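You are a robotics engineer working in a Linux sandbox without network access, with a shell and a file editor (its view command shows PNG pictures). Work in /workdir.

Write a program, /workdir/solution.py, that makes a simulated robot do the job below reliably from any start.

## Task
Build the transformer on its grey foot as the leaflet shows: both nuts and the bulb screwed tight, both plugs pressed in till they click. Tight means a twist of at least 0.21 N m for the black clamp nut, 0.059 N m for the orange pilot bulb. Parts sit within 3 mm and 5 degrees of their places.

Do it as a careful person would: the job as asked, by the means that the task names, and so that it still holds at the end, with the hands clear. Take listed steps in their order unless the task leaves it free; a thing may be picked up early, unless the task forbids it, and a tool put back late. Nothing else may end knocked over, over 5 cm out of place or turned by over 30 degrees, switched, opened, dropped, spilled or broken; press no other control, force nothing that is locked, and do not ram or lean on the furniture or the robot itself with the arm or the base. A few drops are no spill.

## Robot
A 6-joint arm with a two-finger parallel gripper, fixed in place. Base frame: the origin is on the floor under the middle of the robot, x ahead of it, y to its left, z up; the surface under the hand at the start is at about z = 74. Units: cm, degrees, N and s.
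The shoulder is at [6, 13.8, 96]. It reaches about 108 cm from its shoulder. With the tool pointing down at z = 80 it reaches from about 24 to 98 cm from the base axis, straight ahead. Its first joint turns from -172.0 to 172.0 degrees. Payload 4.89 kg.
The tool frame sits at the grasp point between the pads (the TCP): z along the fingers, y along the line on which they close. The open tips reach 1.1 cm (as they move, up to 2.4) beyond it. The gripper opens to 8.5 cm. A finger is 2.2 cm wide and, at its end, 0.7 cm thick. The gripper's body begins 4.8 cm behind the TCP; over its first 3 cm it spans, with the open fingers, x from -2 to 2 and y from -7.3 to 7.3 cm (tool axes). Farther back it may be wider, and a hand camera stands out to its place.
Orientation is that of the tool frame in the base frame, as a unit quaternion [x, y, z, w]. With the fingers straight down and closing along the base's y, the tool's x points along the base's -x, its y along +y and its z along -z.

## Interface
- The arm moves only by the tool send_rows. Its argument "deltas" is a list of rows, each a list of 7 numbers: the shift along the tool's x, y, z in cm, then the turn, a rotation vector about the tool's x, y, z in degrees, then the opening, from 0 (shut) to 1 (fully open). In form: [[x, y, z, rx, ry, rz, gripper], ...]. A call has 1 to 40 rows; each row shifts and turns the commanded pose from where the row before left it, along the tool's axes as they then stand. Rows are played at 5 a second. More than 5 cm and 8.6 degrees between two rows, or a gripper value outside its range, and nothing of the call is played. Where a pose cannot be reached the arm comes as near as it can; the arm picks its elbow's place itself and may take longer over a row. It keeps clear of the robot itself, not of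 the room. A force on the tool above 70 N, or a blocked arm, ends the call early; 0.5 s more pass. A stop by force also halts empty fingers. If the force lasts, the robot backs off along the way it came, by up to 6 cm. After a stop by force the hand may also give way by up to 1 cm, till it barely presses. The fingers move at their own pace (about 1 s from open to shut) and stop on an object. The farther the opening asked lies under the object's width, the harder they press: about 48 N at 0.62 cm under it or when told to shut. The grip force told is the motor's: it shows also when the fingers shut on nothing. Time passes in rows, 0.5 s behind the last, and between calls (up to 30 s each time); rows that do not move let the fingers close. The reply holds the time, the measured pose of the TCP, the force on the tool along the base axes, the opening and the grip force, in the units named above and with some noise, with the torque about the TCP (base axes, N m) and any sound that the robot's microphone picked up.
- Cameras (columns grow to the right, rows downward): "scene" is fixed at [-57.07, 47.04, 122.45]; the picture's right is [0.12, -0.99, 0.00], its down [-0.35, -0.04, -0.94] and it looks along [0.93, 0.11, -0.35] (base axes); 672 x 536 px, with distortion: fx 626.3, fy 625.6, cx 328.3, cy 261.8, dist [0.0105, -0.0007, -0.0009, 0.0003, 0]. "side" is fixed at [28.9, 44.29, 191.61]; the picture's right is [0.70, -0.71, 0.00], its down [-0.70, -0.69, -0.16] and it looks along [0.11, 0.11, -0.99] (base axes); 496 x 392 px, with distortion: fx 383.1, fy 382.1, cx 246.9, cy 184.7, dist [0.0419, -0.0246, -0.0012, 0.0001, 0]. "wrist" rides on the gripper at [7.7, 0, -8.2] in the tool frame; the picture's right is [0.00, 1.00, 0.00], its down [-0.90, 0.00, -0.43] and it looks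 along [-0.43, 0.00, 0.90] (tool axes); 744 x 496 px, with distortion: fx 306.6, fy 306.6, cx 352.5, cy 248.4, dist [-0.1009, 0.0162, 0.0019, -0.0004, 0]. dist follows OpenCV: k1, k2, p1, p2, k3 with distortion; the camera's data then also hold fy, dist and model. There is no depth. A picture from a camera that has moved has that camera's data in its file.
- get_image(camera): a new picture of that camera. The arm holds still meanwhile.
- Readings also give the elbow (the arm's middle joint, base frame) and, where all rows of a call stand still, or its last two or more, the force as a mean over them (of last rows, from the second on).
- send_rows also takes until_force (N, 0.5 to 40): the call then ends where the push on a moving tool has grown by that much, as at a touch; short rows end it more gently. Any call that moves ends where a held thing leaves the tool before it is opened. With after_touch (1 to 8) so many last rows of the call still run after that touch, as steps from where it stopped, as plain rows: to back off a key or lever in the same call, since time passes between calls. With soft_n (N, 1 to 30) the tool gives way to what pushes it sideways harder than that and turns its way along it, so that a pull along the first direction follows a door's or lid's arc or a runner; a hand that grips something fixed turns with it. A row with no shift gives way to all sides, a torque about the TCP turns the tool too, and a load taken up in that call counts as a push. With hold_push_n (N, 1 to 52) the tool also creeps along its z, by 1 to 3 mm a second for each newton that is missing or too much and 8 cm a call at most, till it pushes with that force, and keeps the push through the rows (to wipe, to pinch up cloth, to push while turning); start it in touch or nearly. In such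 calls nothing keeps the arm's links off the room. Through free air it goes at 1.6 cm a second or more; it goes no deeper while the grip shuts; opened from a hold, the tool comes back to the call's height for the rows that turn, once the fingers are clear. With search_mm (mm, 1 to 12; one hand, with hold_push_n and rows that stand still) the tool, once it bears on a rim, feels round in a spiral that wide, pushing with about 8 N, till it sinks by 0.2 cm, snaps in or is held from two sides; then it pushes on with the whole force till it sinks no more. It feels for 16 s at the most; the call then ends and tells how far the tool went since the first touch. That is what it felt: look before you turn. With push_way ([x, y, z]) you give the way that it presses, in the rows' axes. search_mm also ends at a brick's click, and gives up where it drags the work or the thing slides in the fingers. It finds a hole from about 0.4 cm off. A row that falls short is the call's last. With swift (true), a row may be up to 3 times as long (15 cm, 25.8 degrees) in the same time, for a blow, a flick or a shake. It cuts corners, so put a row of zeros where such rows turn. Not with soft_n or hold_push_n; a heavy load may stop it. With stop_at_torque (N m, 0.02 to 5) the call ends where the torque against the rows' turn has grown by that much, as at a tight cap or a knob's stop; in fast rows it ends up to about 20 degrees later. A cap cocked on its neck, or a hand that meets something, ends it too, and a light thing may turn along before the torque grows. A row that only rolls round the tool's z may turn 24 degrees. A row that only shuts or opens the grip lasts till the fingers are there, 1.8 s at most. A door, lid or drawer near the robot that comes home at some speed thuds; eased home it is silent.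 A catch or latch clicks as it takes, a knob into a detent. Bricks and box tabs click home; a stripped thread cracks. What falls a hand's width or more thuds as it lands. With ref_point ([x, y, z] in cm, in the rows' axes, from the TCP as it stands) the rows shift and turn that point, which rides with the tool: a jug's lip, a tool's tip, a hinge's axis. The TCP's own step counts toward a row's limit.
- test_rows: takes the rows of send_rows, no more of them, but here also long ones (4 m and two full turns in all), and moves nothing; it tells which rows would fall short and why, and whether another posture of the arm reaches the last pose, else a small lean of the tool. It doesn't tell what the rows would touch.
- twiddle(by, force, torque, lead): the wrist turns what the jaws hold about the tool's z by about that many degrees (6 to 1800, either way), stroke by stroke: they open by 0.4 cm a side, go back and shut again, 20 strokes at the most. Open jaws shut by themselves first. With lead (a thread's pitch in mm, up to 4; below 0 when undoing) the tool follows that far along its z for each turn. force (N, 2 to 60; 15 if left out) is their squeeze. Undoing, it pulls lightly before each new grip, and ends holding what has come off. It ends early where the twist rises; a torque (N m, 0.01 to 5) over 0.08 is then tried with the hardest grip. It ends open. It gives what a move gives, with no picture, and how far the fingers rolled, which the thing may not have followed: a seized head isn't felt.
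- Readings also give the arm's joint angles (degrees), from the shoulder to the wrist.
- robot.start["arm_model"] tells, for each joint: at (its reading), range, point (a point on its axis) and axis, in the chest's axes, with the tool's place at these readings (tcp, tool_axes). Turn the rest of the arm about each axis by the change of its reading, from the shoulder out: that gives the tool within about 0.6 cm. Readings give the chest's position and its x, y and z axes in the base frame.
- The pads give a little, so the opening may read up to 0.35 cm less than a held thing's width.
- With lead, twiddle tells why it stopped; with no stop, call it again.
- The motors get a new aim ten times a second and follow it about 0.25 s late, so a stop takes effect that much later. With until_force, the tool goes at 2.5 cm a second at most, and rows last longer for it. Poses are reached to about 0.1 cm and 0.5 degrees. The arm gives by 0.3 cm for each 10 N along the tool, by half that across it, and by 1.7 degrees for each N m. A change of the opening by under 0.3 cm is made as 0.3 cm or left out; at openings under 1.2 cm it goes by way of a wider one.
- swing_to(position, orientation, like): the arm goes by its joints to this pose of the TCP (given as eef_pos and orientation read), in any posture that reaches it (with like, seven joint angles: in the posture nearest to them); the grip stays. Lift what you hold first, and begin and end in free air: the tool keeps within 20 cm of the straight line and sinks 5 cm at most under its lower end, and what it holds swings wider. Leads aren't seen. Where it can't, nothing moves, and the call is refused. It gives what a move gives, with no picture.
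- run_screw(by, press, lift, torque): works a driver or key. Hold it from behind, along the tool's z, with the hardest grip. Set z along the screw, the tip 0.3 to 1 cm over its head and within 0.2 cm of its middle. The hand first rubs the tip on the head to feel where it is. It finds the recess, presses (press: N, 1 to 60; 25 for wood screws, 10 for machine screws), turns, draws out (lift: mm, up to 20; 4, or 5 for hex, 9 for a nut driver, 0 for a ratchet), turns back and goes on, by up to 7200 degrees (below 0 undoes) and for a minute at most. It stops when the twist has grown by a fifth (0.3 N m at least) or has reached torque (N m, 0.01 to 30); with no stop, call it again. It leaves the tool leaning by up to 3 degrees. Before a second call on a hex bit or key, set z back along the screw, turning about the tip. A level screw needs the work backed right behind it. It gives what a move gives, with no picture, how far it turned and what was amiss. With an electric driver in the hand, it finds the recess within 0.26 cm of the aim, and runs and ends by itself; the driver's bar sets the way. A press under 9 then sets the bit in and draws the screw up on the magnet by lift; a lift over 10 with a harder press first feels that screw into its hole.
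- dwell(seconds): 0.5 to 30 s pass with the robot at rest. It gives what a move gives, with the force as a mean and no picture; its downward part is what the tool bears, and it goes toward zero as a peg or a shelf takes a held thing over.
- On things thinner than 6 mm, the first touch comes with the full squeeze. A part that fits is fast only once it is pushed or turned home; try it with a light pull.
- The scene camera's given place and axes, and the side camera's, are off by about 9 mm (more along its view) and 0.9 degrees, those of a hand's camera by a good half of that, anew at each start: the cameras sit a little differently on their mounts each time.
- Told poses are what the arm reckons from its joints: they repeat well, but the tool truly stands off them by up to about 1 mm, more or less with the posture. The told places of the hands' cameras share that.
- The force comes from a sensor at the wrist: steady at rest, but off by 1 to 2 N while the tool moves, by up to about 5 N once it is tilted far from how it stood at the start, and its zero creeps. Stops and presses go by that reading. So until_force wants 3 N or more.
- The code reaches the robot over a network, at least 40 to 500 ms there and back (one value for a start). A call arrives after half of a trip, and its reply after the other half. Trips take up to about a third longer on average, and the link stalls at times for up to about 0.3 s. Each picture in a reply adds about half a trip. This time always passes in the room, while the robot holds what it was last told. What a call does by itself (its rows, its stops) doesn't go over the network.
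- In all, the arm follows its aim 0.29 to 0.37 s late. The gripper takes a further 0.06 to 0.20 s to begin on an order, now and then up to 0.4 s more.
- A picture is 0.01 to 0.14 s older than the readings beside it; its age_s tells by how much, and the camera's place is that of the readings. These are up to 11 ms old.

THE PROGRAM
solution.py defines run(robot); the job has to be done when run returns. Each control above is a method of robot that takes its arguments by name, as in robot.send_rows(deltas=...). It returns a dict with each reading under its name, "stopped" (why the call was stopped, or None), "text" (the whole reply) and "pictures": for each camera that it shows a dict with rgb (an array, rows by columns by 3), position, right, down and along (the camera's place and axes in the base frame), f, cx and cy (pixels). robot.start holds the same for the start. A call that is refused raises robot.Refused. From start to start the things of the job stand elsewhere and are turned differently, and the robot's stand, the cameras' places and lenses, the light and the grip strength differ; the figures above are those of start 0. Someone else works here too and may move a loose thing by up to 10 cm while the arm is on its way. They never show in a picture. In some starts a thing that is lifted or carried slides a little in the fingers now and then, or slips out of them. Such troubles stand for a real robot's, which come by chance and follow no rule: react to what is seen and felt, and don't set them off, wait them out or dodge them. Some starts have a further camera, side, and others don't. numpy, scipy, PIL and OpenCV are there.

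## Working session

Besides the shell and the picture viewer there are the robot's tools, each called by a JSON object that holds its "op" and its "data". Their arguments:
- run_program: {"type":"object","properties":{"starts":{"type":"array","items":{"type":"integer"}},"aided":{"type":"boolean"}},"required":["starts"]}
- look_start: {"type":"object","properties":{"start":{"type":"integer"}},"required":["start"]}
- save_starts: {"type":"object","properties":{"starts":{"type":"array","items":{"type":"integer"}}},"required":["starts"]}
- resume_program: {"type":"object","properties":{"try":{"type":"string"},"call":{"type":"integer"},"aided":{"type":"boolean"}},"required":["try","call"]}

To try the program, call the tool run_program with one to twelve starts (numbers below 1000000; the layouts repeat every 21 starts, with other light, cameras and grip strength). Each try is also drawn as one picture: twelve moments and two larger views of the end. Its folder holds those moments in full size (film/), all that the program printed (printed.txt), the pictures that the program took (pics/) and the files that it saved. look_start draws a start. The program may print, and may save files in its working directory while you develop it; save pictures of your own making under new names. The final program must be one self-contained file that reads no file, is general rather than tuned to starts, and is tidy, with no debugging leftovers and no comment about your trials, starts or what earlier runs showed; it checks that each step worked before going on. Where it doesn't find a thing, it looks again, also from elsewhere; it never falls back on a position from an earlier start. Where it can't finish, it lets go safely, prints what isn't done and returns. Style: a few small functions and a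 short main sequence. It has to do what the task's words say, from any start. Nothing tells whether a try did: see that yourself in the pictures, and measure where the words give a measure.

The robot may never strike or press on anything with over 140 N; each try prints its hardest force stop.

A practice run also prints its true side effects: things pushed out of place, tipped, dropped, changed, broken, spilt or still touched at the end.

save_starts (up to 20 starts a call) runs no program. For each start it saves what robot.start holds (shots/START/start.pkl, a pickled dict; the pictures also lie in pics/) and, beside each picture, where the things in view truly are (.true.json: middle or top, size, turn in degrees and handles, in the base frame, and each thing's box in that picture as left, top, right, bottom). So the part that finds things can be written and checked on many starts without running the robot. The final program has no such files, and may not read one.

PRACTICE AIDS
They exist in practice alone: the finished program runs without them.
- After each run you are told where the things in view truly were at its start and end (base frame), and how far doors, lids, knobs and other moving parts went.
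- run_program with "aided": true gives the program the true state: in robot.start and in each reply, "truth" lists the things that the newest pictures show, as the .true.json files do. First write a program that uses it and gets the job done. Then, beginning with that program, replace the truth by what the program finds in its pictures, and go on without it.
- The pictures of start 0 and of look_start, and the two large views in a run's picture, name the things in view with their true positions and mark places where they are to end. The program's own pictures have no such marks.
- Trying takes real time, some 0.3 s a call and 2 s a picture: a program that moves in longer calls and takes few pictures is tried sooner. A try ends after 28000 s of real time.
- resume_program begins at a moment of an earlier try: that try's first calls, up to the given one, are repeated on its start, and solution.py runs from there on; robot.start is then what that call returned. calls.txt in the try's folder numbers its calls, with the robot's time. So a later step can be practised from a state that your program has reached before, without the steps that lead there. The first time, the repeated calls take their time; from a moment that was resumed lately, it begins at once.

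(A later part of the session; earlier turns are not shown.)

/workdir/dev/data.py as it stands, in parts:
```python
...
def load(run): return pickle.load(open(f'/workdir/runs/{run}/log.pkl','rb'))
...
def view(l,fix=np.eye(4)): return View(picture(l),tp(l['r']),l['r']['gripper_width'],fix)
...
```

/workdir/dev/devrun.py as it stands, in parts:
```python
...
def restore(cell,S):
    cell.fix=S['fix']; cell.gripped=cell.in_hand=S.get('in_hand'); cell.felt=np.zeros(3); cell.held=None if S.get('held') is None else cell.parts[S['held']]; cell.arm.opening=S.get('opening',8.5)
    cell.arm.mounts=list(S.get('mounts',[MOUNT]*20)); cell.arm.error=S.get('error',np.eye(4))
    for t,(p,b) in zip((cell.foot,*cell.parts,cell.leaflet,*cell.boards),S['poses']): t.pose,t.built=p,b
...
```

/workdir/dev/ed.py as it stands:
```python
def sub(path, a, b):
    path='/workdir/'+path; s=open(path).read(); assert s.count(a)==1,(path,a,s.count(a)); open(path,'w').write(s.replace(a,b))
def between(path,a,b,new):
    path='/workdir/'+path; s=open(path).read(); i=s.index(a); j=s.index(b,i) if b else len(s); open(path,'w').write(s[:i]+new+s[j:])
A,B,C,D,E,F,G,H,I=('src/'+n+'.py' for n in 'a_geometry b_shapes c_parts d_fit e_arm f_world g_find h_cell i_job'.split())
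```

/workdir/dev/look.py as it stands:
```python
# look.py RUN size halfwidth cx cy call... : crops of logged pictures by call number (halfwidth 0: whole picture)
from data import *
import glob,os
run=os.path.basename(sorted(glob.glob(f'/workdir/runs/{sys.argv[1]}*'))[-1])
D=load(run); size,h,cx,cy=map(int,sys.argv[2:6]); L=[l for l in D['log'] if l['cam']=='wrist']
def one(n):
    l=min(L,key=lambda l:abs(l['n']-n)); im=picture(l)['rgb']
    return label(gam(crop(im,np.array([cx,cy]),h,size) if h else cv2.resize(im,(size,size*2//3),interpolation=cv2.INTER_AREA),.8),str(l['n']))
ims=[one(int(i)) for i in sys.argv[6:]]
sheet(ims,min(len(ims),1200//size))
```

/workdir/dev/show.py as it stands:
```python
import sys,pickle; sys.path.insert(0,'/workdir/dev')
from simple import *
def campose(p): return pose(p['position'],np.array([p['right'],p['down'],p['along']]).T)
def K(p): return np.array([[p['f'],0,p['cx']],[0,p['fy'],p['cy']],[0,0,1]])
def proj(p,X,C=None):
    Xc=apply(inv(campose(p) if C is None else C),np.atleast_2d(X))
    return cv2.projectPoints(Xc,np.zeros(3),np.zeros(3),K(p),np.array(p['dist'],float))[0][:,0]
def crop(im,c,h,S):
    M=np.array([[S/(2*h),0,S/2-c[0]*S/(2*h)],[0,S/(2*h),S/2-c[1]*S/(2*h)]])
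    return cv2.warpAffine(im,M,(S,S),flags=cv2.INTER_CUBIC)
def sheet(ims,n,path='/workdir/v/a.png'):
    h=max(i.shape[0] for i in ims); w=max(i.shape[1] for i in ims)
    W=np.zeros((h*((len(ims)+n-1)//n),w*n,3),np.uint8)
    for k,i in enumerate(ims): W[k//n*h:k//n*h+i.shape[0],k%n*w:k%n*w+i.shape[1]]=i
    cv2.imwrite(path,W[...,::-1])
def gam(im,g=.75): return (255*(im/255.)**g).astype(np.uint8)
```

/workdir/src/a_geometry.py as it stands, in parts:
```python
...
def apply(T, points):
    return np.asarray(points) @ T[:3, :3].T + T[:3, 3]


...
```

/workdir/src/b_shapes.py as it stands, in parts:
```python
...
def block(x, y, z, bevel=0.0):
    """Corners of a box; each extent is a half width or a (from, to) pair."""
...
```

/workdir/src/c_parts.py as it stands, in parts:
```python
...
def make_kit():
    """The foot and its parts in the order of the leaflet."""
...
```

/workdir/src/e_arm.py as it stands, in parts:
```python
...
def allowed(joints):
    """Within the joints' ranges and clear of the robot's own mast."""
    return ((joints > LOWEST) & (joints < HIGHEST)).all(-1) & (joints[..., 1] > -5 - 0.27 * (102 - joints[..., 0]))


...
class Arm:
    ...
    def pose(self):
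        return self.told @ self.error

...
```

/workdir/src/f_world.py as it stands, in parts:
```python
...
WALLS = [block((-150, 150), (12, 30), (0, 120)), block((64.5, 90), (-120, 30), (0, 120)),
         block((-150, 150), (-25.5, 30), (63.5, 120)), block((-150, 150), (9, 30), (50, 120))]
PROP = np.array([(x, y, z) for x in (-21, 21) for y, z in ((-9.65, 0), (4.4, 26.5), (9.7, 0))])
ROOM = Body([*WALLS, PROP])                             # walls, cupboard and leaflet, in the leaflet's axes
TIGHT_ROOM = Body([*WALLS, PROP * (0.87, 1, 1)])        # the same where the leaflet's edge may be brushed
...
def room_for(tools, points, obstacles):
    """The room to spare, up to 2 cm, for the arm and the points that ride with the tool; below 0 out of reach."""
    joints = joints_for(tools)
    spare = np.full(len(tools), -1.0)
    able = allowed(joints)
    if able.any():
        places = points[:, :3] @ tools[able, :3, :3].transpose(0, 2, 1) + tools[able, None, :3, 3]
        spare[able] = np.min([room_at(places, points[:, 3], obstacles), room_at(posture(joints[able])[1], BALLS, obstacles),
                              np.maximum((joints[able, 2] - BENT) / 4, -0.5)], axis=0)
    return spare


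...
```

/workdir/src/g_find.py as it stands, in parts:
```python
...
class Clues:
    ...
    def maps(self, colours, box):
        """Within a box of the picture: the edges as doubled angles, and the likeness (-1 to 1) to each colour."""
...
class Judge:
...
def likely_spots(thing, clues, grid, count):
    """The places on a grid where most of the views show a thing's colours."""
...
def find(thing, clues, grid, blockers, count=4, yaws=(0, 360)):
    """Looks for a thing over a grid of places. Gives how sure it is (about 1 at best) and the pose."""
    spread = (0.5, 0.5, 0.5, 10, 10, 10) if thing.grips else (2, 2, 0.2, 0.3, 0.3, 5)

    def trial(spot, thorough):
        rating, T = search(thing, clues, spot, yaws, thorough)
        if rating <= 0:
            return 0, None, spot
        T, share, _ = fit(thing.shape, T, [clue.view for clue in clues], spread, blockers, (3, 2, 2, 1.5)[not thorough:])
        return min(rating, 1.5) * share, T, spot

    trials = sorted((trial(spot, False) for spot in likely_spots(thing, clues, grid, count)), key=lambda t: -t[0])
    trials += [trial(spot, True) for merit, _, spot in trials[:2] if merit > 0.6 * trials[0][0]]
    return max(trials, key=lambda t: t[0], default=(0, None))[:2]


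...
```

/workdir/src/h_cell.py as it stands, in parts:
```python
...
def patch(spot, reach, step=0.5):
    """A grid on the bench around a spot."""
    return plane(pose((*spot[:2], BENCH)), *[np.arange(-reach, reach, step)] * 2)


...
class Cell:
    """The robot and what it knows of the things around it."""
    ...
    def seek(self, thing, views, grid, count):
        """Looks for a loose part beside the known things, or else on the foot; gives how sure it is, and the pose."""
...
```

```bash
cd /workdir && sed -n '/== park/,$p' runs/032_start28/log.txt | cut -c1-250 | head -90; grep found runs/032_start28/log.txt | cut -c1-700; cat dev/data.py dev/logged.py
```

```text
== park 32 t=176
  #33 83s 10  p=85.42 45.38 84.69 F=1.2 0.6 1.4 M=-0.07 0.11 0.04 w=8.52/0  
  #34 pic 19 park
  #35 86s 10  p=82.07 48.17 84.95 F=-0.5 -0.7 1.3 M=0.06 -0.05 0.04 w=8.52/0  
  #36 pic 20 park
locate bulb 1.05 [-0.05  0.02  0.12]
  #37 91s dwell seconds=3 p=82.07 48.16 84.95 F=-0.6 -0.3 1.2 M=0.04 0.01 0.03 w=8.52/0  
  #38 pic 21 park
watch (4.8, array([84.94, 48.6 , 75.79])) [-0.01  0.02  0.  ]
  #39 107s 2  p=82.07 48.16 84.95 F=-0.6 -0.4 1.2 M=0.05 -0.04 0.04 w=3.37/0  
  #40 110s 8  p=84.27 47.48 82.84 F=-0.5 0.4 1.0 M=-0.02 -0.03 0.00 w=3.37/0  
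  #41 pic 22 park
take bulb shift [0.01 0.3 ] [0.83 0.79] lean 11.0 grasp [ 0.   -2.01  2.2 ] [-1.  0.  0.] [0. 1. 0.] 3.4 None
  #42 111s 3  p=84.57 47.76 80.90 F=0.2 0.0 0.8 M=0.01 0.03 0.03 w=3.37/0  
  #43 114s 3 until_force=8 p=84.91 48.11 77.91 F=-0.3 0.3 1.1 M=-0.06 -0.04 0.00 w=3.37/0  
  #44 115s 2  p=84.91 48.11 77.92 F=-0.2 -0.3 2.1 M=0.01 0.00 0.03 w=1.77/18  
  #45 117s 3 until_force=16 p=84.95 48.12 80.40 F=0.1 -0.2 -0.2 M=0.01 0.04 0.01 w=1.77/18  
  #46 121s 16  p=42.40 33.60 79.58 F=0.3 0.7 -0.2 M=-0.05 -0.01 0.01 w=1.77/18  
  #47 124s 10 until_force=5 p=42.43 33.70 77.02 F=0.2 0.3 0.6 M=0.01 0.06 0.00 w=1.77/18 stopped in row 9: touch 
  #48 125s 2  p=42.42 33.70 77.01 F=0.1 0.2 0.3 M=-0.01 0.08 -0.01 w=2.04/0  
  #49 130s dwell seconds=4 p=42.42 33.70 77.01 F=0.2 0.1 0.2 M=0.02 0.08 -0.01 w=2.04/0  
  #50 131s 2  p=42.42 33.70 77.01 F=0.2 0.1 0.2 M=0.00 0.04 -0.02 w=2.57/0  
  #51 133s 5  p=42.39 33.70 82.03 F=-0.2 0.4 -0.4 M=-0.03 -0.03 -0.01 w=2.57/0  
  #52 135s 4  p=43.32 33.97 84.50 F=-0.5 -0.1 0.1 M=0.00 -0.11 0.01 w=2.57/0  
  #53 pic 23 park
  #54 138s 10  p=45.25 35.07 83.92 F=-0.3 0.0 -0.7 M=0.02 -0.03 0.01 w=2.57/0  
  #55 pic 24 park
locate bulb 1.07 [-0.04  0.02 -0.08]
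  #56 142s dwell seconds=3 p=45.25 35.07 83.92 F=-0.6 -0.1 -0.9 M=0.02 -0.05 0.02 w=2.57/0  
  #57 pic 25 park
watch (4.7, array([42.01, 33.77, 74.89])) [ 0.    0.01 -0.  ]
  #58 145s 2  p=45.26 35.07 83.92 F=-0.6 -0.1 -0.9 M=0.02 -0.03 0.01 w=3.37/0  
  #59 148s 11  p=48.23 33.94 78.88 F=2.1 2.2 0.5 M=-0.08 0.13 0.26 w=3.37/0  
  #60 pic 26 park
take bulb shift [0.13 2.88] [0.83 0.8 ] lean 62.0 grasp [0.   1.68 3.61] [1. 0. 0.] [ 0.   -0.5  -0.87] 3.4 board
  #61 150s 3  p=46.41 33.91 77.89 F=2.2 1.8 -0.3 M=-0.03 0.17 0.19 w=3.37/0  
  #62 152s 3 until_force=8 p=43.85 33.90 76.49 F=2.8 2.0 -0.7 M=-0.04 0.26 0.23 w=3.37/0  
  #63 154s 2  p=43.85 33.89 76.49 F=2.4 2.1 -0.2 M=-0.04 0.19 0.24 w=1.77/18  
  #64 156s 3 until_force=16 p=43.86 33.93 78.98 F=1.8 2.3 -0.4 M=-0.07 0.19 0.26 w=1.77/18  
  #65 161s 20  p=79.38 48.98 81.57 F=0.4 0.1 1.8 M=-0.08 0.15 0.04 w=1.77/17  
  #66 pic 27 park
   held [-0.    0.02  0.01] [-0.01 -0.05  0.  ] 0.68
      base [-0.05  0.07 -0.02] [0.12 0.09 0.14] 0.76
  #67 162s 3  p=79.47 48.26 80.88 F=-0.1 -0.3 1.5 M=-0.05 0.09 0.03 w=1.77/18  
  #68 166s 21 until_force=4 p=79.57 48.27 79.61 F=-0.6 0.1 2.5 M=-0.10 0.04 0.01 w=1.77/18 stopped in row 15: touch 
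   felt [-0.04  0.    0.06]
  #69 167s 1  p=79.53 48.28 80.39 F=0.1 -0.2 0.8 M=-0.04 0.07 0.03 w=1.77/17  
  #70 168s 3  p=79.36 48.92 80.37 F=-0.2 -0.4 1.4 M=-0.02 0.05 0.03 w=1.77/17  
  #71 pic 28 park
   slid? 0.59 0.74
   held [0.01 0.   0.  ] [ 0.    0.02 -0.  ] 0.59
      base [0.   0.01 0.  ] [ 0.02 -0.05 -0.06] 0.75
  #72 171s 3  p=79.37 48.94 79.99 F=-0.1 -0.7 1.7 M=0.02 0.07 0.06 w=1.77/18  
  #73 173s 10 until_force=7 p=79.32 48.88 78.58 F=0.5 -0.3 2.5 M=-0.04 0.12 0.05 w=1.77/17 stopped in row 10: touch 
down to 0.02
  #74 175s 2  p=79.32 48.88 78.58 F=0.1 -0.7 2.1 M=-0.02 0.13 0.06 w=2.69/0  
  #75 177s 5  p=77.40 47.43 82.98 F=-0.3 -0.1 1.9 M=-0.11 0.07 -0.01 w=2.64/0  
  #76 180s 14  p=80.00 51.00 86.16 F=0.2 0.2 -0.3 M=-0.04 0.12 0.00 w=2.69/0 q3=22.3/22.4  
  #77 pic 29 park
  #78 183s 9  p=77.78 51.83 85.59 F=-0.6 -0.5 1.1 M=0.08 -0.03 0.03 w=2.64/0  
  #79 pic 30 park
== core 79 t=287
  #80 189s 22  p=-1.79 37.11 90.36 F=-1.8 -0.6 -0.1 M=0.02 -0.18 0.04 w=2.64/0  
  #81 pic 31 core
  #82 193s 18  p=-1.61 37.35 90.36 F=-1.1 -0.6 0.5 M=0.10 -0.15 0.06 w=2.64/0  
  #83 pic 32 core
locate core 0.36 [ -1.22 -15.82   0.62]
  #84 198s 18  p=18.29 7.54 98.12 F=1.3 1.9 -0.3 M=-0.16 0.20 0.14 w=2.64/0  {'out of reach, approached as far as the arm can': "row 14 (row 14: the arm would meet the robot's body; short by 1.2 cm and 6.0 degrees)"}
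! Trouble: the arm stopped on its way: out of reach.
  #85 199s 2  p=18.29 7.54 98.12 F=1.4 1.7 -0.4 M=-0.16 0.26 0.14 w=2.64/0  
  #86 201s 5  p=21.27 7.66 102.15 F=1.6 1.6 -0.4 M=-0.13 0.29 0.10 w=2.64/0  
  #87 202s 3 until_force=25 p=21.27 7.66 103.13 F=1.0 1.7 -0.8 M=-0.14 0.23 0.12 w=2.64/0  
  #88 204s 2 until_force=10 p=21.27 7.66 103.13 F=1.1 1.7 -0.8 M=-0.15 0.21 0.13 w=2.64/0  
  #89 208s 16  p=43.62 57.99 99.69 F=0.1 0.7 0.1 M=0.04 0.01 0.01 w=2.64/0  
  #90 pic 33 core
  #91 211s 10  p=32.07 56.50 96.51 F=-0.9 -1.1 2.7 M=-0.02 0.15 0.08 w=2.64/0  
  #92 pic 34 core
  #93 214s 10  p=46.84 64.93 97.77 F=-0.6 -0.2 -0.2 M=-0.11 0.12 -0.02 w=2.64/0 q3=26.0/25.9  
  #94 pic 35 core
  #95 218s 18  p=38.76 51.89 97.93 F=0.2 0.1 1.5 M=-0.10 0.11 0.02 w=2.64/0  
  #96 pic 36 core
follow foot 0.83 [0.02 0.06]
  #97 222s 16  p=20.30 4.99 98.34 F=2.0 2.0 -0.5 M=-0.16 0.34 0.18 w=2.64/0  {'out of reach, approached as far as the arm can': "row 13 (row 13: the arm would meet the robot's body; short by 0.6 cm and 1.0 degrees)"}
! Trouble: the arm stopped on its way: out of reach.
  #98 223s 2  p=20.31 4.98 98.35 F=2.2 1.9 -0.7 M=-0.15 0.35 0.18 w=2.64/0  
  #99 225s 5  p=22.95 4.37 102.48 F=1.4 1.5 -0.5 M=-0.11 0.26 0.14 w=2.69/0  
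  #100 226s 3 until_force=25 p=22.97 4.40 103.46 F=1.9 1.3 -0.5 M=-0.09 0.30 0.11 w=2.64/0  
  #101 228s 2 until_force=10 p=22.97 4.40 103.45 F=1.9 1.5 -0.6 M=-0.12 0.27 0.12 w=2.64/0  
  #102 232s 17  p=43.63 57.94 99.63 F=-0.1 0.5 -0.4 M=0.07 0.01 0.01 w=2.64/0  
  #103 pic 37 core
found foot [42.1 58.9 81.4]; core [-0.8 32.6 77.7]; blue coil [11.2 38.2 77.4]; red coil [67.  48.8 77.6]; yoke [-6.1 50.7 75.8]; saddle [19.9 68.9 74.8]; bar [ 3.3 66.  76.3]; nut [82.2 67.9 75.8]; nut [82.2 35.8 74.9]; plug [56.  38.1 74.9]; holder [64.3 66.5 75.9]; bulb [84.9 48.6 75.8]; leaflet [ 38.   38.7 134. ]; board [ 2.8 54.  74.8]; board [72.6 54.9 75.3];
import sys; sys.path.insert(0,'/workdir/dev')
from logged import *
from h_cell import *
from world import NAMES,rough
from show import sheet,gam,crop
FULL=['007_start1','007_start17',*[f'008_start{s}' for s in(3,5,9,11,13,16,18)]]
PART=[f'008_start{s}' for s in(2,4,12,19,20)]
def load(run): return pickle.load(open(f'/workdir/runs/{run}/log.pkl','rb'))
def tp(r): return pose(r['eef_pos'],Rotation.from_quat(r['orientation']).as_matrix())
def view(l,fix=np.eye(4)): return View(picture(l),tp(l['r']),l['r']['gripper_width'],fix)
def views(D,tag,fix=np.eye(4)): return [view(l,fix) for l in D['log'] if l['tag']==tag and l['cam']=='wrist']
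class Fake:
    start={'eef_pos':[50,0,100],'orientation':[0,1,0,0],'gripper_width':8.5}
def truth_of(D,cell):
    out={}; nuts=list(D['truth'].get('black clamp nut',[]))
    for th in [cell.foot,*cell.parts,cell.leaflet,*cell.boards]:
        name=NAMES.get(th.name) or ('left' if th is cell.boards[0] else 'right')+' transformer parts board'
        L=([nuts.pop()] if nuts else []) if th.name=='nut' else D['truth'].get(name,[])
        if L: out[th]=L[0]
    return out
def draw(items,v,size=400,h=None,g=.8,at=None):
    U=[v.pixels(apply(T,S.edge[S.outline(apply(inv(T),v.eye))])) for S,T in items]; u=U[0]
    c=(u.min(0)+u.max(0))/2 if at is None else at; h=h or np.ptp(u,axis=0).max()*.65
    im=gam(crop(v.rgb,c,h,size),g)
    for u,col in zip(U,[(0,255,0),(255,0,255),(0,255,255),(255,255,0)]*5):
        for p in (u-c)*size/(2*h)+size/2:
            if np.abs(p).max()<3000: cv2.circle(im,(int(p[0]*8),int(p[1]*8)),5,col,-1,cv2.LINE_AA,3)
    return im
def label(im,t): cv2.putText(im,t,(4,16),0,.5,(255,255,0),1,cv2.LINE_AA); return im
def euler(T): return Rotation.from_matrix(T[:3,:3]).as_euler('ZYX',degrees=True)
import sys,pickle,time; sys.path.insert(0,'/workdir/src')
import numpy as np, cv2
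np.set_printoptions(precision=2,suppress=True,linewidth=220)
USUAL=('stopped','text','clock','eef_pos','orientation','ft_force','torque','gripper_width','grip_force','joint angles','elbow',"joints allow a turn about the tool's z of",'chest position','chest axes','truth','pictures','mean force','stops so far')
def q3(r):
    from e_arm import joints_for,pose,Rotation
    return joints_for(pose(r['eef_pos'],Rotation.from_quat(r['orientation']).as_matrix()))[2]
class Logged:
    """Wraps the robot: one line a call, pictures and truth kept."""
    def __init__(s,robot):
        s.robot=robot; s.start=robot.start; s.Refused=robot.Refused; s.n=0; s.log=[]; s.tag=''; s.truth={}; s.last=robot.start
        s.note(robot.start); s.out=sys.stdout; sys.stdout=open('log.txt','w',buffering=1)
        for c,p in (robot.start.get('pictures') or {}).items(): s.keep(c,p,robot.start.get('truth'))
    state=staticmethod(lambda:None)
    def note(s,r):
        for t in r.get('truth') or []:
            L=s.truth.setdefault(t['name'],[])
            if 'nut' in t['name']:
                L[:]=[o for o in L if np.linalg.norm(np.subtract(o['centre'],t['centre']))>2][-1:]+[t]
            else: L[:]=[t]
    def keep(s,cam,p,truth):
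        p=dict(p); p['png']=cv2.imencode('.png',p.pop('rgb'),[cv2.IMWRITE_PNG_COMPRESSION,1])[1]
        s.log.append(dict(n=s.n,tag=s.tag,cam=cam,pic=p,truth=truth,state=s.state(),r={k:s.last[k] for k in('eef_pos','orientation','gripper_width','clock')}))
    def save(s,**more): pickle.dump(dict(log=s.log,truth=s.truth,**more),open('log.pkl','wb')); sys.stdout=s.out; print(''.join(l[:200] for l in open('log.txt') if l.startswith('!'))[-1500:])
    def __getattr__(s,name):
        def call(**k):
            r=getattr(s.robot,name)(**k); s.n+=1; s.note(r)
            if name=='get_image': s.keep(k['camera'],r['pictures'][k['camera']],r.get('truth')); print(f'  #{s.n} pic {len(s.log)-1} {s.tag}',flush=True); return r
            if 'eef_pos' in r:
                s.last=r; opts=' '.join(f'{a}={b}' for a,b in k.items() if a not in('deltas','push_way'))
                f=lambda v,n=2:' '.join(f'{x:.{n}f}' for x in v)
                print(f"  #{s.n} {r['clock']:.0f}s {name if name!='send_rows' else len(k['deltas'])} {opts} p={f(r['eef_pos'])} F={f(r.get('mean force',r['ft_force']),1)} M={f(r['torque'])} w={r['gripper_width']}/{r['grip_force']:.0f}"+(f" q3={r['joint angles'][3]}/{q3(r):.1f}" if r['joint angles'][3]<35 else ''),(r['stopped'] or '').split(';')[0].replace('the force on the tool changed by as much as was asked','touch'),{a:b for a,b in r.items() if a not in USUAL and not a.startswith('stopped')} or '',flush=True)
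            return r
        return call
def load(run):
    import glob
    D=pickle.load(open(sorted(glob.glob(f'/workdir/runs/{run}*/log.pkl'))[-1],'rb'))
    return D
def picture(l): return {**l['pic'],'rgb':cv2.imdecode(l['pic']['png'],1)}
```

```bash
cd /workdir/dev && OMP_NUM_THREADS=1 python look.py 032_start28 600 0 0 0 81 83
```

```text
(no output)
```

View /workdir/v/a.png

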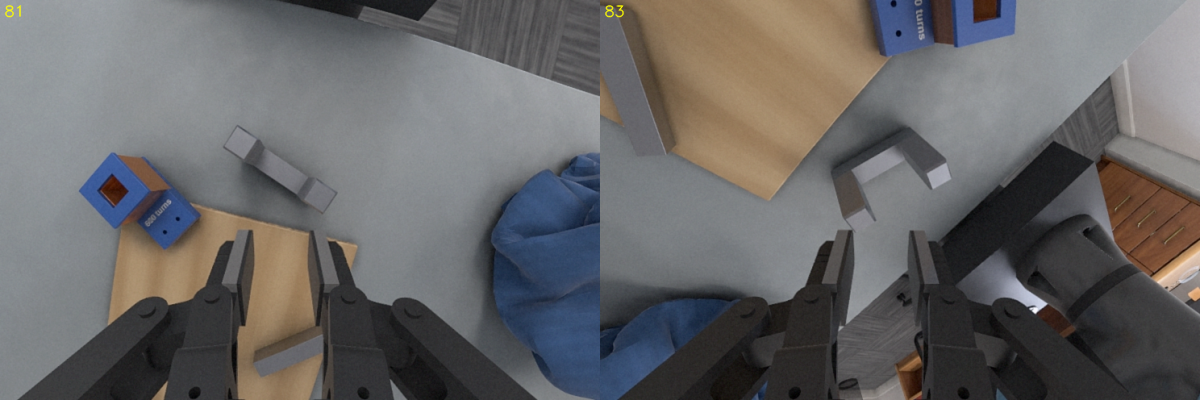

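```bash
cd /workdir/dev && cat > t.py <<'E'
from data import *
from devrun import restore
import glob,os
# where do parts lie in the leaflet's axes, over all logged runs?
for d in sorted(glob.glob('/workdir/runs/03[0-2]*/log.pkl')):
    D=pickle.load(open(d,'rb'))
    if not D.get('states'): continue
    S=D['states'][min(D['states'])]
    foot,parts=make_kit() if 0 else (None,None)
    L=S['poses'][12][0]
    P=np.array([apply(inv(L),p[:3,3]) for p,b in S['poses'][1:12] if p is not None])
    R=np.array([np.hypot(p[0,3]-6,p[1,3]) for p,b in S['poses'][1:12] if p is not None])
    print(d.split('/')[-2],P.min(0)[:2],P.max(0)[:2],'r',R.min().round(),R.max().round(),'base',apply(inv(L),(0,0,74))[:2])
D=load('032_start28'); cell=Cell(Fake); restore(cell,D['states'][79])
L=cell.leaflet.pose
print(apply(inv(L),[(-2,16.7,74),(-.8,32.6,74)]))
v=[view(l,cell.fix) for l in D['log'] if l['n'] in(81,83)]
# bench edge in picture 81
for px in((447,25),(740,118)):
    ray=v[0].pose[:3,:3]@np.r_[(np.array(px)+(40,20)-v[0].centre)/v[0].f,1]; p=v[0].eye+ray*(74-v[0].eye[2])/ray[2]; print(apply(inv(L),p))
E
OMP_NUM_THREADS=1 python t.py
```

```text
030_start0 [-45.29 -41.67] [49.69 -4.45] r 52.0 95.0 base [  8.54 -93.83]
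030_start1 [-47.08 -44.95] [54.09 -2.47] r 47.0 86.0 base [ -6.76 -88.33]
030_start17 [-49.21 -46.45] [41.82  2.4 ] r 40.0 104.0 base [-37.79 -83.34]
030_start19 [-42.69 -54.97] [ 51.62 -14.4 ] r 43.0 93.0 base [  2.18 -98.26]
030_start20 [-46.26 -46.63] [ 47.48 -17.4 ] r 48.0 86.0 base [ 12.06 -98.28]
030_start3 [-34.85 -43.56] [45.07  1.04] r 43.0 103.0 base [-37.91 -83.2 ]
030_start32 [-50.3  -46.13] [ 41.86 -13.62] r 42.0 91.0 base [-40.29 -82.96]
030_start5 [-45.84 -45.96] [51.29 -2.45] r 49.0 88.0 base [ 17.02 -93.19]
031_start25 [-44.31 -42.58] [ 46.2  -12.88] r 45.0 104.0 base [-47.9  -83.37]
031_start31 [-52.66 -44.65] [49.33 -8.03] r 50.0 87.0 base [ -7.53 -88.49]
031_start40 [-43.94 -57.03] [51.17  0.89] r 56.0 121.0 base [  12.79 -116.03]
031_start45 [-35.79 -43.77] [44.11  1.07] r 43.0 103.0 base [-39.15 -83.25]
031_start47 [-45.89 -46.07] [51.26 -2.54] r 49.0 88.0 base [ 17.11 -93.35]
031_start55 [-36.27 -46.91] [48.87 -2.46] r 54.0 96.0 base [ -6.  -98.3]
031_start63 [-45.61 -41.12] [49.51 -3.6 ] r 52.0 95.0 base [  7.02 -93.71]
031_start80 [-49.23 -46.41] [41.78  2.47] r 40.0 104.0 base [-37.89 -83.17]
032_start22 [-48.44 -44.36] [52.77 -2.11] r 47.0 86.0 base [ -8.74 -88.19]
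032_start27 [-47.64 -48.04] [ 49.59 -10.02] r 43.0 104.0 base [-45.61 -80.9 ]
032_start28 [-44.02 -50.78] [ 45.52 -14.6 ] r 33.0 102.0 base [-38.26 -83.43]
032_start31 [-52.81 -45.11] [49.06 -8.5 ] r 50.0 87.0 base [ -8.4  -88.45]
032_start40 [-43.06 -55.18] [ 51.3  -14.45] r 43.0 93.0 base [  1.1  -98.28]
032_start44 [-51.97 -47.4 ] [39.81  1.81] r 47.0 106.0 base [-33.22 -93.37]
032_start63 [-45.36 -41.04] [49.76 -3.52] r 52.0 95.0 base [  7.29 -93.63]
032_start80 [-49.14 -46.55] [41.92  2.36] r 40.0 104.0 base [-37.89 -83.27]
[[-40.16 -66.72   0.  ]
 [-38.86 -50.82   0.  ]]
[-43.43 -66.95   0.  ]
[-68.73 -64.97   0.  ]
```

```bash
cd /workdir/dev && cat > t.py <<'E'
from ed import *
sub(F,"""block((-150, 150), (9, 30), (50, 120))]""","""block((-150, 150), (9, 30), (50, 120)),
         block((-150, 150), (-200, -66), (-3, -1))]""")
sub(F,"# walls, cupboard and leaflet, in the leaflet's axes","# walls, cupboard, floor and leaflet, in the leaflet's axes")
sub(F,"    able = allowed(joints)\n    if able.any():\n        places","    able = allowed(joints) & (np.linalg.norm(tools[:, :2, 3] - SHOULDER[:2], axis=1) > 19)\n    if able.any():\n        places")
sub(G,"""    trials = sorted((trial(spot, False) for spot in likely_spots(thing, clues, grid, count)), key=lambda t: -t[0])
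""","""    spots = [*likely_spots(thing, clues, grid, count)]
    if thing.pose is not None and all(np.linalg.norm(spot - thing.middle) > 0.4 * thing.shape.radius + 0.5 for spot in spots):
        spots.append(thing.middle)
    trials = sorted((trial(spot, False) for spot in spots), key=lambda t: -t[0])
""")
E
python t.py; cat > t.py <<'E'
from data import *
from devrun import restore
import g_find
D=load('032_start28'); cell=Cell(Fake); restore(cell,D['states'][79])
v=[view(l,cell.fix) for l in D['log'] if l['n'] in(81,83)]
core=cell.parts[0]; spot=core.middle
clues,known=cell.clues(v,core)
print(likely_spots(core,clues,patch(spot,16),4),spot)
for i in range(3):
    t=time.time(); m,T=cell.seek(core,v,patch(spot,16),2); print(m,apply(T,core.shape.middle)-spot,time.time()-t)
core.pose=None
m,T=cell.seek(core,v,patch(spot,16),2); print(m,T is not None and apply(T,core.shape.middle)-spot)
ims=[]
for c in clues:
    lk=c.maps(['iron'],np.s_[:,:])[1][...,0]
    ims+=[cv2.resize(np.uint8(np.dstack([(lk+1)*127]*3)),(600,390))]
sheet(ims,2)
E
OMP_NUM_THREADS=1 python t.py
```

```text
[[-2.78 34.14 77.74]] [-0.78 32.64 77.71]
0.7065556848446221 [ 0.11 -0.08  0.22] 0.7118387222290039
0.7051219145219589 [ 0.11 -0.08  0.22] 0.6604466438293457
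0.7022784804603531 [ 0.11 -0.08  0.22] 0.6833810806274414
0.7041362201792168 [ 0.11 -0.08  0.22]
```

View /workdir/v/a.png

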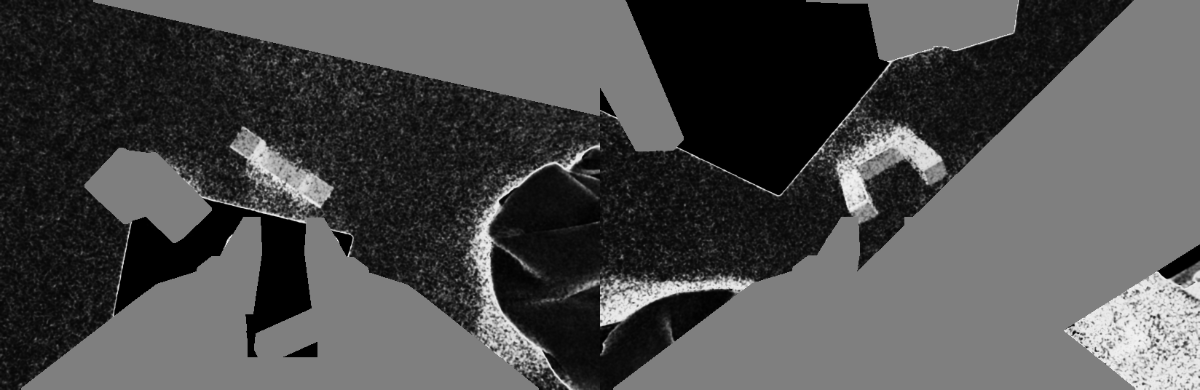

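{"op": "run_program", "data": {"starts": [49,29,30,33,35,36,37,39,41]}}

```text
start 49: the program ran to its end; ended at 1468 s after 518 calls; force stops 0; side effects: none; picture: runs/033_start49/film.png
truly, at the start (base frame, cm): transformer foot middle [42.0, 58.8, 81.3], turned 84.0 degrees; iron core middle [-0.7, 32.5, 77.9], turned 158.0 degrees; blue coil middle [11.1, 38.2, 77.5], turned -124.0 degrees; red coil middle [66.9, 48.8, 77.5], turned -9.0 degrees; iron yoke middle [-6.1, 50.6, 75.9], turned 37.0 degrees; rubber saddle middle [19.7, 68.9, 74.7], turned 17.0 degrees; clamp bar middle [3.2, 65.9, 76.2], turned -2.0 degrees; black clamp nut middle [82.1, 67.8, 75.7], turned 64.0 degrees; black clamp nut middle [82.1, 35.8, 74.8], turned 97.0 degrees; yellow link plug middle [55.9, 38.1, 74.9], turned 126.0 degrees; white bulb holder middle [64.1, 66.5, 75.8], turned -136.0 degrees; orange pilot bulb middle [84.8, 48.6, 75.8], turned 165.0 degrees; left transformer parts board middle [2.8, 53.9, 74.8], turned -2.0 degrees
truly, at the end (base frame, cm): transformer foot middle [42.0, 58.8, 81.3], turned 84.0 degrees; iron core middle [41.0, 59.0, 79.7], turned 83.0 degrees; blue coil middle [42.6, 55.3, 80.4], turned 84.0 degrees; red coil middle [43.3, 62.2, 80.4], turned 82.0 degrees; iron yoke middle [40.9, 59.1, 84.6], turned 84.0 degrees; rubber saddle middle [40.9, 59.1, 85.5], turned 84.0 degrees; clamp bar middle [40.9, 58.9, 86.7], turned 84.0 degrees; black clamp nut middle [40.1, 50.8, 88.0], turned 60.0 degrees; black clamp nut middle [41.9, 67.1, 88.0], turned 119.0 degrees; yellow link plug middle [45.6, 55.0, 79.8], turned -96.0 degrees; white bulb holder middle [46.3, 61.8, 80.3], turned -98.0 degrees; orange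 pilot bulb middle [46.3, 61.9, 83.2], turned -155.0 degrees; transformer leaflet middle [37.6, 83.4, 87.3], turned 0.0 degrees; right transformer parts board middle [72.5, 54.9, 75.2], turned 7.0 degrees
! Trouble: the red coil does not come along.
! Trouble: the plug does not go in.

start 29: the program ran to its end; ended at 1457 s after 460 calls; force stops 0; side effects: none; picture: runs/033_start29/film.png
truly, at the start (base frame, cm): transformer foot middle [64.4, -10.9, 81.3], turned -93.0 degrees; iron core middle [52.2, -10.5, 77.9], turned 83.0 degrees; blue coil middle [36.8, 1.9, 76.6], turned -76.0 degrees; red coil middle [83.1, -38.7, 76.6], turned -2.0 degrees; iron yoke middle [67.0, 13.0, 75.4], turned 178.0 degrees; rubber saddle middle [38.7, 32.5, 75.2], turned -180.0 degrees; clamp bar middle [69.9, 28.5, 76.2], turned -79.0 degrees; black clamp nut middle [66.8, -30.2, 75.7], turned -28.0 degrees; black clamp nut middle [65.6, -47.2, 75.7], turned 153.0 degrees; yellow link plug middle [43.3, -46.4, 75.8], turned 69.0 degrees; white bulb holder middle [74.2, -47.1, 75.8], turned -179.0 degrees; orange pilot bulb middle [65.0, -59.8, 74.9], turned 97.0 degrees; right transformer parts board middle [59.2, -43.8, 75.2], turned -75.0 degrees
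truly, at the end (base frame, cm): transformer foot middle [64.4, -10.8, 81.3], turned -93.0 degrees; iron core middle [65.3, -10.9, 79.7], turned 87.0 degrees; blue coil middle [63.6, -7.3, 80.4], turned -93.0 degrees; red coil middle [63.2, -14.3, 80.4], turned -95.0 degrees; iron yoke middle [65.4, -11.0, 84.6], turned 87.0 degrees; rubber saddle middle [65.4, -11.1, 85.5], turned 87.0 degrees; clamp bar middle [65.3, -10.9, 86.7], turned 87.0 degrees; black clamp nut middle [65.8, -2.7, 88.0], turned -89.0 degrees; black clamp nut middle [64.9, -19.1, 88.0], turned 91.0 degrees; yellow link plug middle [60.6, -7.1, 79.8], turned 87.0 degrees; white bulb holder middle [60.2, -14.0, 80.3], turned 85.0 degrees; orange pilot bulb middle [60.2, -14.0, 83.2], turned 178.0 degrees; right transformer parts board middle [59.0, -43.8, 75.2], turned -75.0 degrees; transformer leaflet middle [88.1, -8.0, 87.3], turned -90.0 degrees

start 30: the program ran to its end; ended at 1348 s after 420 calls; force stops 0; side effects: none; picture: runs/033_start30/film.png
truly, at the start (base frame, cm): transformer foot middle [63.3, -7.0, 81.3], turned -69.0 degrees; iron core middle [42.1, 10.2, 77.9], turned 35.0 degrees; blue coil middle [90.5, 28.7, 76.6], turned 87.0 degrees; red coil middle [84.8, -38.2, 76.6], turned 54.0 degrees; iron yoke middle [52.4, 25.8, 75.9], turned -91.0 degrees; rubber saddle middle [64.7, 38.3, 75.2], turned -31.0 degrees; clamp bar middle [74.9, 22.3, 76.2], turned -102.0 degrees; black clamp nut middle [76.7, -42.2, 75.7], turned -50.0 degrees; black clamp nut middle [58.0, -50.9, 75.1], turned -130.0 degrees; yellow link plug middle [66.5, -26.7, 75.8], turned 179.0 degrees; white bulb holder middle [72.1, -52.8, 74.9], turned -148.0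 degrees; orange pilot bulb middle [62.2, -58.6, 74.9], turned -174.0 degrees; right transformer parts board middle [60.6, -36.8, 75.2], turned -82.0 degrees
truly, at the end (base frame, cm): transformer foot middle [63.3, -7.0, 81.3], turned -69.0 degrees; iron core middle [64.2, -6.6, 79.7], turned -69.0 degrees; blue coil middle [61.1, -4.1, 80.4], turned -68.0 degrees; red coil middle [63.6, -10.6, 80.4], turned -69.0 degrees; iron yoke middle [64.2, -6.5, 84.6], turned 112.0 degrees; rubber saddle middle [64.1, -6.5, 85.5], turned -68.0 degrees; clamp bar middle [64.2, -6.7, 86.7], turned 111.0 degrees; black clamp nut middle [61.2, 1.0, 88.0], turned -91.0 degrees; black clamp nut middle [67.2, -14.2, 88.0], turned -131.0 degrees; yellow link plug middle [58.3, -5.2, 79.8], turned 112.0 degrees; white bulb holder middle [60.8, -11.7, 80.3], turned 111.0 degrees; orange pilot bulb middle [60.8, -11.7, 83.2], turned -80.0 degrees; transformer leaflet middle [88.4, -9.2, 87.3], turned -90.0 degrees; right transformer parts board middle [60.1, -36.9, 75.2], turned -82.0 degrees; left transformer parts board middle [63.2, 24.7, 74.8], turned -102.0 degrees

start 33: the program ran to its end; ended at 1448 s after 461 calls; force stops 0; side effects: none; picture: runs/033_start33/film.png
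truly, at the start (base frame, cm): transformer foot middle [48.2, 58.0, 81.3], turned -3.0 degrees; iron core middle [18.0, 43.7, 78.8], turned -25.0 degrees; blue coil middle [42.2, 35.6, 76.6], turned -49.0 degrees; red coil middle [67.4, 65.2, 77.5], turned 8.0 degrees; iron yoke middle [15.2, 86.1, 75.0], turned 42.0 degrees; rubber saddle middle [2.7, 56.8, 75.6], turned -127.0 degrees; clamp bar middle [8.8, 69.7, 76.2], turned 16.0 degrees; black clamp nut middle [57.6, 35.0, 74.8], turned 115.0 degrees; black clamp nut middle [89.7, 45.8, 75.7], turned -20.0 degrees; yellow link plug middle [73.9, 40.0, 75.8], turned -5.0 degrees; white bulb holder middle [72.0, 64.8, 75.8], turned 17.0 degrees; orange pilot bulb middle [68.0, 48.3, 74.9], turned -110.0 degrees
truly, at the end (base frame, cm): transformer foot middle [48.2, 58.0, 81.3], turned -3.0 degrees; iron core middle [48.3, 59.0, 79.7], turned -3.0 degrees; blue coil middle [44.7, 57.2, 80.4], turned -3.0 degrees; red coil middle [51.7, 56.8, 80.4], turned -4.0 degrees; iron yoke middle [48.2, 58.9, 84.6], turned -3.0 degrees; rubber saddle middle [48.2, 58.9, 85.5], turned 177.0 degrees; clamp bar middle [48.3, 59.0, 86.7], turned -3.0 degrees; black clamp nut middle [56.4, 58.6, 88.0], turned 123.0 degrees; black clamp nut middle [40.0, 59.4, 88.0], turned 0.0 degrees; yellow link plug middle [44.5, 54.2, 79.8], turned 177.0 degrees; white bulb holder middle [51.5, 53.8, 80.3], turned 176.0 degrees; orange pilot bulb middle [51.5, 53.8, 83.2], turned -115.0 degrees; transformer leaflet middle [49.6, 83.3, 87.3], turned 0.0 degrees; right transformer parts board middle [80.8, 55.8, 75.2], turned 10.0 degrees; left transformer parts board middle [12.0, 58.2, 74.8], turned 16.0 degrees
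! Trouble: the nut did not come tight.

start 35: the program ran to its end; ended at 1134 s after 386 calls; force stops 1, the hardest at 70 N; side effects: none; picture: runs/033_start35/film.png
truly, at the start (base frame, cm): transformer foot middle [63.0, 1.3, 81.3], turned -95.0 degrees; iron core middle [69.7, 48.7, 78.8], turned -60.0 degrees; blue coil middle [71.2, 23.3, 77.2], turned -121.0 degrees; red coil middle [90.0, -30.1, 76.6], turned 79.0 degrees; iron yoke middle [54.4, 23.3, 75.5], turned 155.0 degrees; rubber saddle middle [57.7, 39.3, 75.6], turned 6.0 degrees; clamp bar middle [78.0, 37.4, 76.2], turned -91.0 degrees; black clamp nut middle [32.2, -14.3, 74.8], turned 75.0 degrees; black clamp nut middle [72.3, -30.6, 75.7], turned 175.0 degrees; yellow link plug middle [45.0, -20.5, 75.0], turned -158.0 degrees; white bulb holder middle [50.9, -44.8, 75.8], turned -130.0 degrees; orange pilot bulb middle [72.3, -39.0, 75.8], turned 102.0 degrees; right transformer parts board middle [62.8, -30.1, 75.2], turned -78.0 degrees
truly, at the end (base frame, cm): transformer foot middle [63.0, 1.3, 81.3], turned -95.0 degrees; iron core middle [64.0, 1.3, 79.7], turned -95.0 degrees; blue coil middle [62.3, 4.9, 80.4], turned -95.0 degrees; red coil middle [61.8, -2.0, 80.4], turned -96.0 degrees; iron yoke middle [64.1, 1.2, 84.6], turned 85.0 degrees; rubber saddle middle [64.1, 1.3, 85.5], turned -95.0 degrees; clamp bar middle [64.0, 1.2, 86.7], turned 85.0 degrees; black clamp nut middle [63.3, -6.9, 88.0], turned 89.0 degrees; black clamp nut middle [64.8, 9.4, 88.0], turned -148.0 degrees; yellow link plug middle [59.3, 5.1, 79.8], turned 85.0 degrees; white bulb holder middle [58.8, -1.7, 80.3], turned 83.0 degrees; orange pilot bulb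 middle [58.8, -1.7, 83.2], turned 67.0 degrees; transformer leaflet middle [88.1, 2.0, 87.3], turned -90.0 degrees; right transformer parts board middle [62.8, -30.1, 75.2], turned -78.0 degrees

start 36: the program ran to its end; ended at 1213 s after 408 calls; force stops 0; side effects: none; picture: runs/033_start36/film.png
truly, at the start (base frame, cm): transformer foot middle [68.0, 8.1, 81.3], turned -87.0 degrees; iron core middle [76.9, 23.8, 77.9], turned -156.0 degrees; blue coil middle [69.0, 48.4, 77.5], turned -164.0 degrees; red coil middle [53.3, 9.7, 76.6], turned 178.0 degrees; iron yoke middle [73.5, 58.9, 75.0], turned 173.0 degrees; rubber saddle middle [55.8, 26.6, 75.4], turned -93.0 degrees; clamp bar middle [79.1, 42.7, 76.2], turned -83.0 degrees; black clamp nut middle [97.7, -20.0, 74.8], turned -82.0 degrees; black clamp nut middle [56.2, -39.3, 75.7], turned 106.0 degrees; yellow link plug middle [79.2, -33.5, 75.8], turned 164.0 degrees; white bulb holder middle [59.9, -40.8, 75.8], turned -126.0 degrees; orange pilot bulb middle [45.6, -6.6, 74.9], turned -81.0 degrees; left transformer parts board middle [67.2, 41.3, 74.8], turned -83.0 degrees
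truly, at the end (base frame, cm): transformer foot middle [68.0, 8.1, 81.3], turned -87.0 degrees; iron core middle [69.0, 8.2, 79.7], turned 93.0 degrees; blue coil middle [66.8, 11.6, 80.4], turned -87.0 degrees; red coil middle [67.2, 4.6, 80.4], turned -87.0 degrees; iron yoke middle [69.0, 8.2, 84.6], turned 93.0 degrees; rubber saddle middle [69.0, 8.3, 85.5], turned 93.0 degrees; clamp bar middle [68.9, 8.1, 86.7], turned 93.0 degrees; black clamp nut middle [68.5, 16.4, 88.0], turned -170.0 degrees; black clamp nut middle [69.5, 0.0, 88.0], turned 95.0 degrees; yellow link plug middle [63.8, 11.4, 79.8], turned 93.0 degrees; white bulb holder middle [64.2, 4.4, 80.3], turned 93.0 degrees; orange pilot bulb middle [64.2, 4.4, 83.2], turned 149.0 degrees; transformer leaflet middle [93.1, 7.0, 87.3], turned -90.0 degrees; right transformer parts board middle [69.0, -29.6, 75.2], turned -95.0 degrees; left transformer parts board middle [67.2, 41.3, 74.8], turned -83.0 degrees

start 37: the program ran to its end; ended at 1320 s after 411 calls; force stops 0; side effects: none; picture: runs/033_start37/film.png
truly, at the start (base frame, cm): transformer foot middle [41.8, 58.9, 81.3], turned -14.0 degrees; iron core middle [-1.1, 57.1, 78.8], turned 130.0 degrees; blue coil middle [18.0, 32.9, 76.6], turned 76.0 degrees; red coil middle [96.3, 49.6, 76.6], turned 70.0 degrees; iron yoke middle [34.4, 37.7, 75.0], turned 70.0 degrees; rubber saddle middle [25.0, 63.7, 74.7], turned -130.0 degrees; clamp bar middle [8.2, 70.6, 76.2], turned 7.0 degrees; black clamp nut middle [63.1, 62.2, 75.0], turned 47.0 degrees; black clamp nut middle [85.8, 67.3, 75.7], turned -174.0 degrees; yellow link plug middle [66.6, 53.3, 75.8], turned 23.0 degrees; white bulb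 holder middle [62.2, 57.4, 75.4], turned -178.0 degrees; orange pilot bulb middle [59.3, 53.6, 74.9], turned 118.0 degrees
truly, at the end (base frame, cm): transformer foot middle [41.8, 58.9, 81.3], turned -14.0 degrees; iron core middle [42.0, 59.9, 79.7], turned -14.0 degrees; blue coil middle [38.2, 58.9, 80.4], turned -15.0 degrees; red coil middle [45.0, 57.1, 80.4], turned -14.0 degrees; iron yoke middle [41.9, 60.0, 84.6], turned -14.0 degrees; rubber saddle middle [41.9, 60.0, 85.5], turned 166.0 degrees; clamp bar middle [42.0, 59.9, 86.7], turned -14.0 degrees; black clamp nut middle [34.1, 61.9, 88.0], turned -13.0 degrees; black clamp nut middle [50.0, 57.9, 88.0], turned 143.0 degrees; yellow link plug middle [37.4, 55.9, 79.8], turned 165.0 degrees; white bulb holder middle [44.2, 54.2, 80.3], turned 166.0 degrees; orange pilot bulb middle [44.2, 54.2, 83.2], turned -144.0 degrees; transformer leaflet middle [43.0, 83.1, 87.3], turned 0.0 degrees; right transformer parts board middle [76.0, 53.4, 75.2], turned -5.0 degrees; left transformer parts board middle [9.7, 58.6, 74.8], turned 7.0 degrees

start 39: the program ran to its end; ended at 1301 s after 435 calls; force stops 1, the hardest at 70 N; side effects: none; picture: runs/033_start39/film.png
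truly, at the start (base frame, cm): transformer foot middle [70.4, 11.0, 81.3], turned -176.0 degrees; iron core middle [56.6, 33.6, 78.8], turned -51.0 degrees; blue coil middle [96.3, 40.0, 76.6], turned 52.0 degrees; red coil middle [48.9, -40.8, 77.2], turned -79.0 degrees; iron yoke middle [57.0, 44.9, 75.9], turned -144.0 degrees; rubber saddle middle [41.7, 13.1, 74.7], turned -168.0 degrees; clamp bar middle [73.2, 47.5, 76.2], turned -59.0 degrees; black clamp nut middle [73.8, -39.1, 75.7], turned 157.0 degrees; black clamp nut middle [68.1, -7.1, 74.8], turned -12.0 degrees; yellow link plug middle [77.8, -44.8, 74.9], turned 161.0 degrees; white bulb holder middle [75.5, -13.7, 74.9], turned 104.0 degrees; orange pilot bulb middle [60.6, -28.6, 75.8], turned -86.0 degrees; right transformer parts board middle [66.6, -28.8, 75.2], turned -88.0 degrees
truly, at the end (base frame, cm): transformer foot middle [70.4, 11.0, 81.3], turned -176.0 degrees; iron core middle [70.4, 10.0, 79.7], turned 4.0 degrees; blue coil middle [73.8, 12.2, 80.4], turned -176.0 degrees; red coil middle [66.7, 11.7, 80.4], turned -177.0 degrees; iron yoke middle [70.4, 10.0, 84.6], turned -177.0 degrees; rubber saddle middle [70.4, 9.9, 85.5], turned -177.0 degrees; clamp bar middle [70.4, 10.0, 86.7], turned 4.0 degrees; black clamp nut middle [62.2, 9.4, 88.0], turned -173.0 degrees; black clamp nut middle [78.6, 10.6, 88.0], turned 9.0 degrees; yellow link plug middle [73.6, 15.2, 79.8], turned 4.0 degrees; white bulb holder middle [66.6, 14.8, 80.3], turned 3.0 degrees; orange pilot bulb middle [66.6, 14.8, 83.2], turned 165.0 degrees; transformer leaflet middle [93.1, 7.0, 87.3], turned -90.0 degrees; left transformer parts board middle [62.9, 41.4, 74.8], turned -59.0 degrees

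start 41: the program ran to its end; ended at 1366 s after 477 calls; force stops 0; side effects: none; picture: runs/033_start41/film.png
truly, at the start (base frame, cm): transformer foot middle [58.7, -44.4, 81.3], turned -23.0 degrees; iron core middle [73.8, -38.0, 77.9], turned 127.0 degrees; blue coil middle [72.0, -17.6, 77.5], turned 36.0 degrees; red coil middle [30.8, -83.8, 77.5], turned -38.0 degrees; iron yoke middle [81.9, 0.6, 75.5], turned 21.0 degrees; rubber saddle middle [81.2, -14.9, 75.6], turned 152.0 degrees; clamp bar middle [86.4, -27.4, 76.2], turned -135.0 degrees; black clamp nut middle [41.7, -57.1, 75.0], turned 25.0 degrees; black clamp nut middle [19.4, -66.5, 75.7], turned 58.0 degrees; yellow link plug middle [33.9, -48.0, 74.9], turned -10.0 degrees; white bulb holder middle [34.6, -37.6, 74.9], turned -104.0 degrees; orange pilot bulb middle [21.6, -54.9, 74.9], turned 112.0 degrees; left transformer parts board middle [77.9, -18.9, 74.8], turned -135.0 degrees
truly, at the end (base frame, cm): transformer foot middle [58.7, -44.4, 81.3], turned -23.0 degrees; iron core middle [59.1, -43.5, 79.7], turned 157.0 degrees; blue coil middle [55.1, -44.0, 80.4], turned -23.0 degrees; red coil middle [61.6, -46.7, 80.4], turned -23.0 degrees; iron yoke middle [59.1, -43.4, 84.6], turned -23.0 degrees; rubber saddle middle [59.0, -43.4, 85.5], turned 157.0 degrees; clamp bar middle [59.2, -43.5, 86.7], turned 157.0 degrees; black clamp nut middle [51.6, -40.3, 88.0], turned 89.0 degrees; black clamp nut middle [66.7, -46.7, 88.0], turned 71.0 degrees; yellow link plug middle [54.0, -46.8, 79.8], turned 157.0 degrees; white bulb holder middle [60.4, -49.4, 80.3], turned 157.0 degrees; orange pilot bulb middle [60.4, -49.4, 83.2], turned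 128.0 degrees; transformer leaflet middle [77.8, -60.9, 87.3], turned -135.0 degrees; right transformer parts board middle [33.9, -68.4, 75.2], turned -134.0 degrees; left transformer parts board middle [77.9, -18.9, 74.8], turned -135.0 degrees
! Trouble: the arm stopped on its way: stopped in row 4: the held thing left the tool; the commanded pose is now the measured one.
! Trouble: the nut did not come tight.
```

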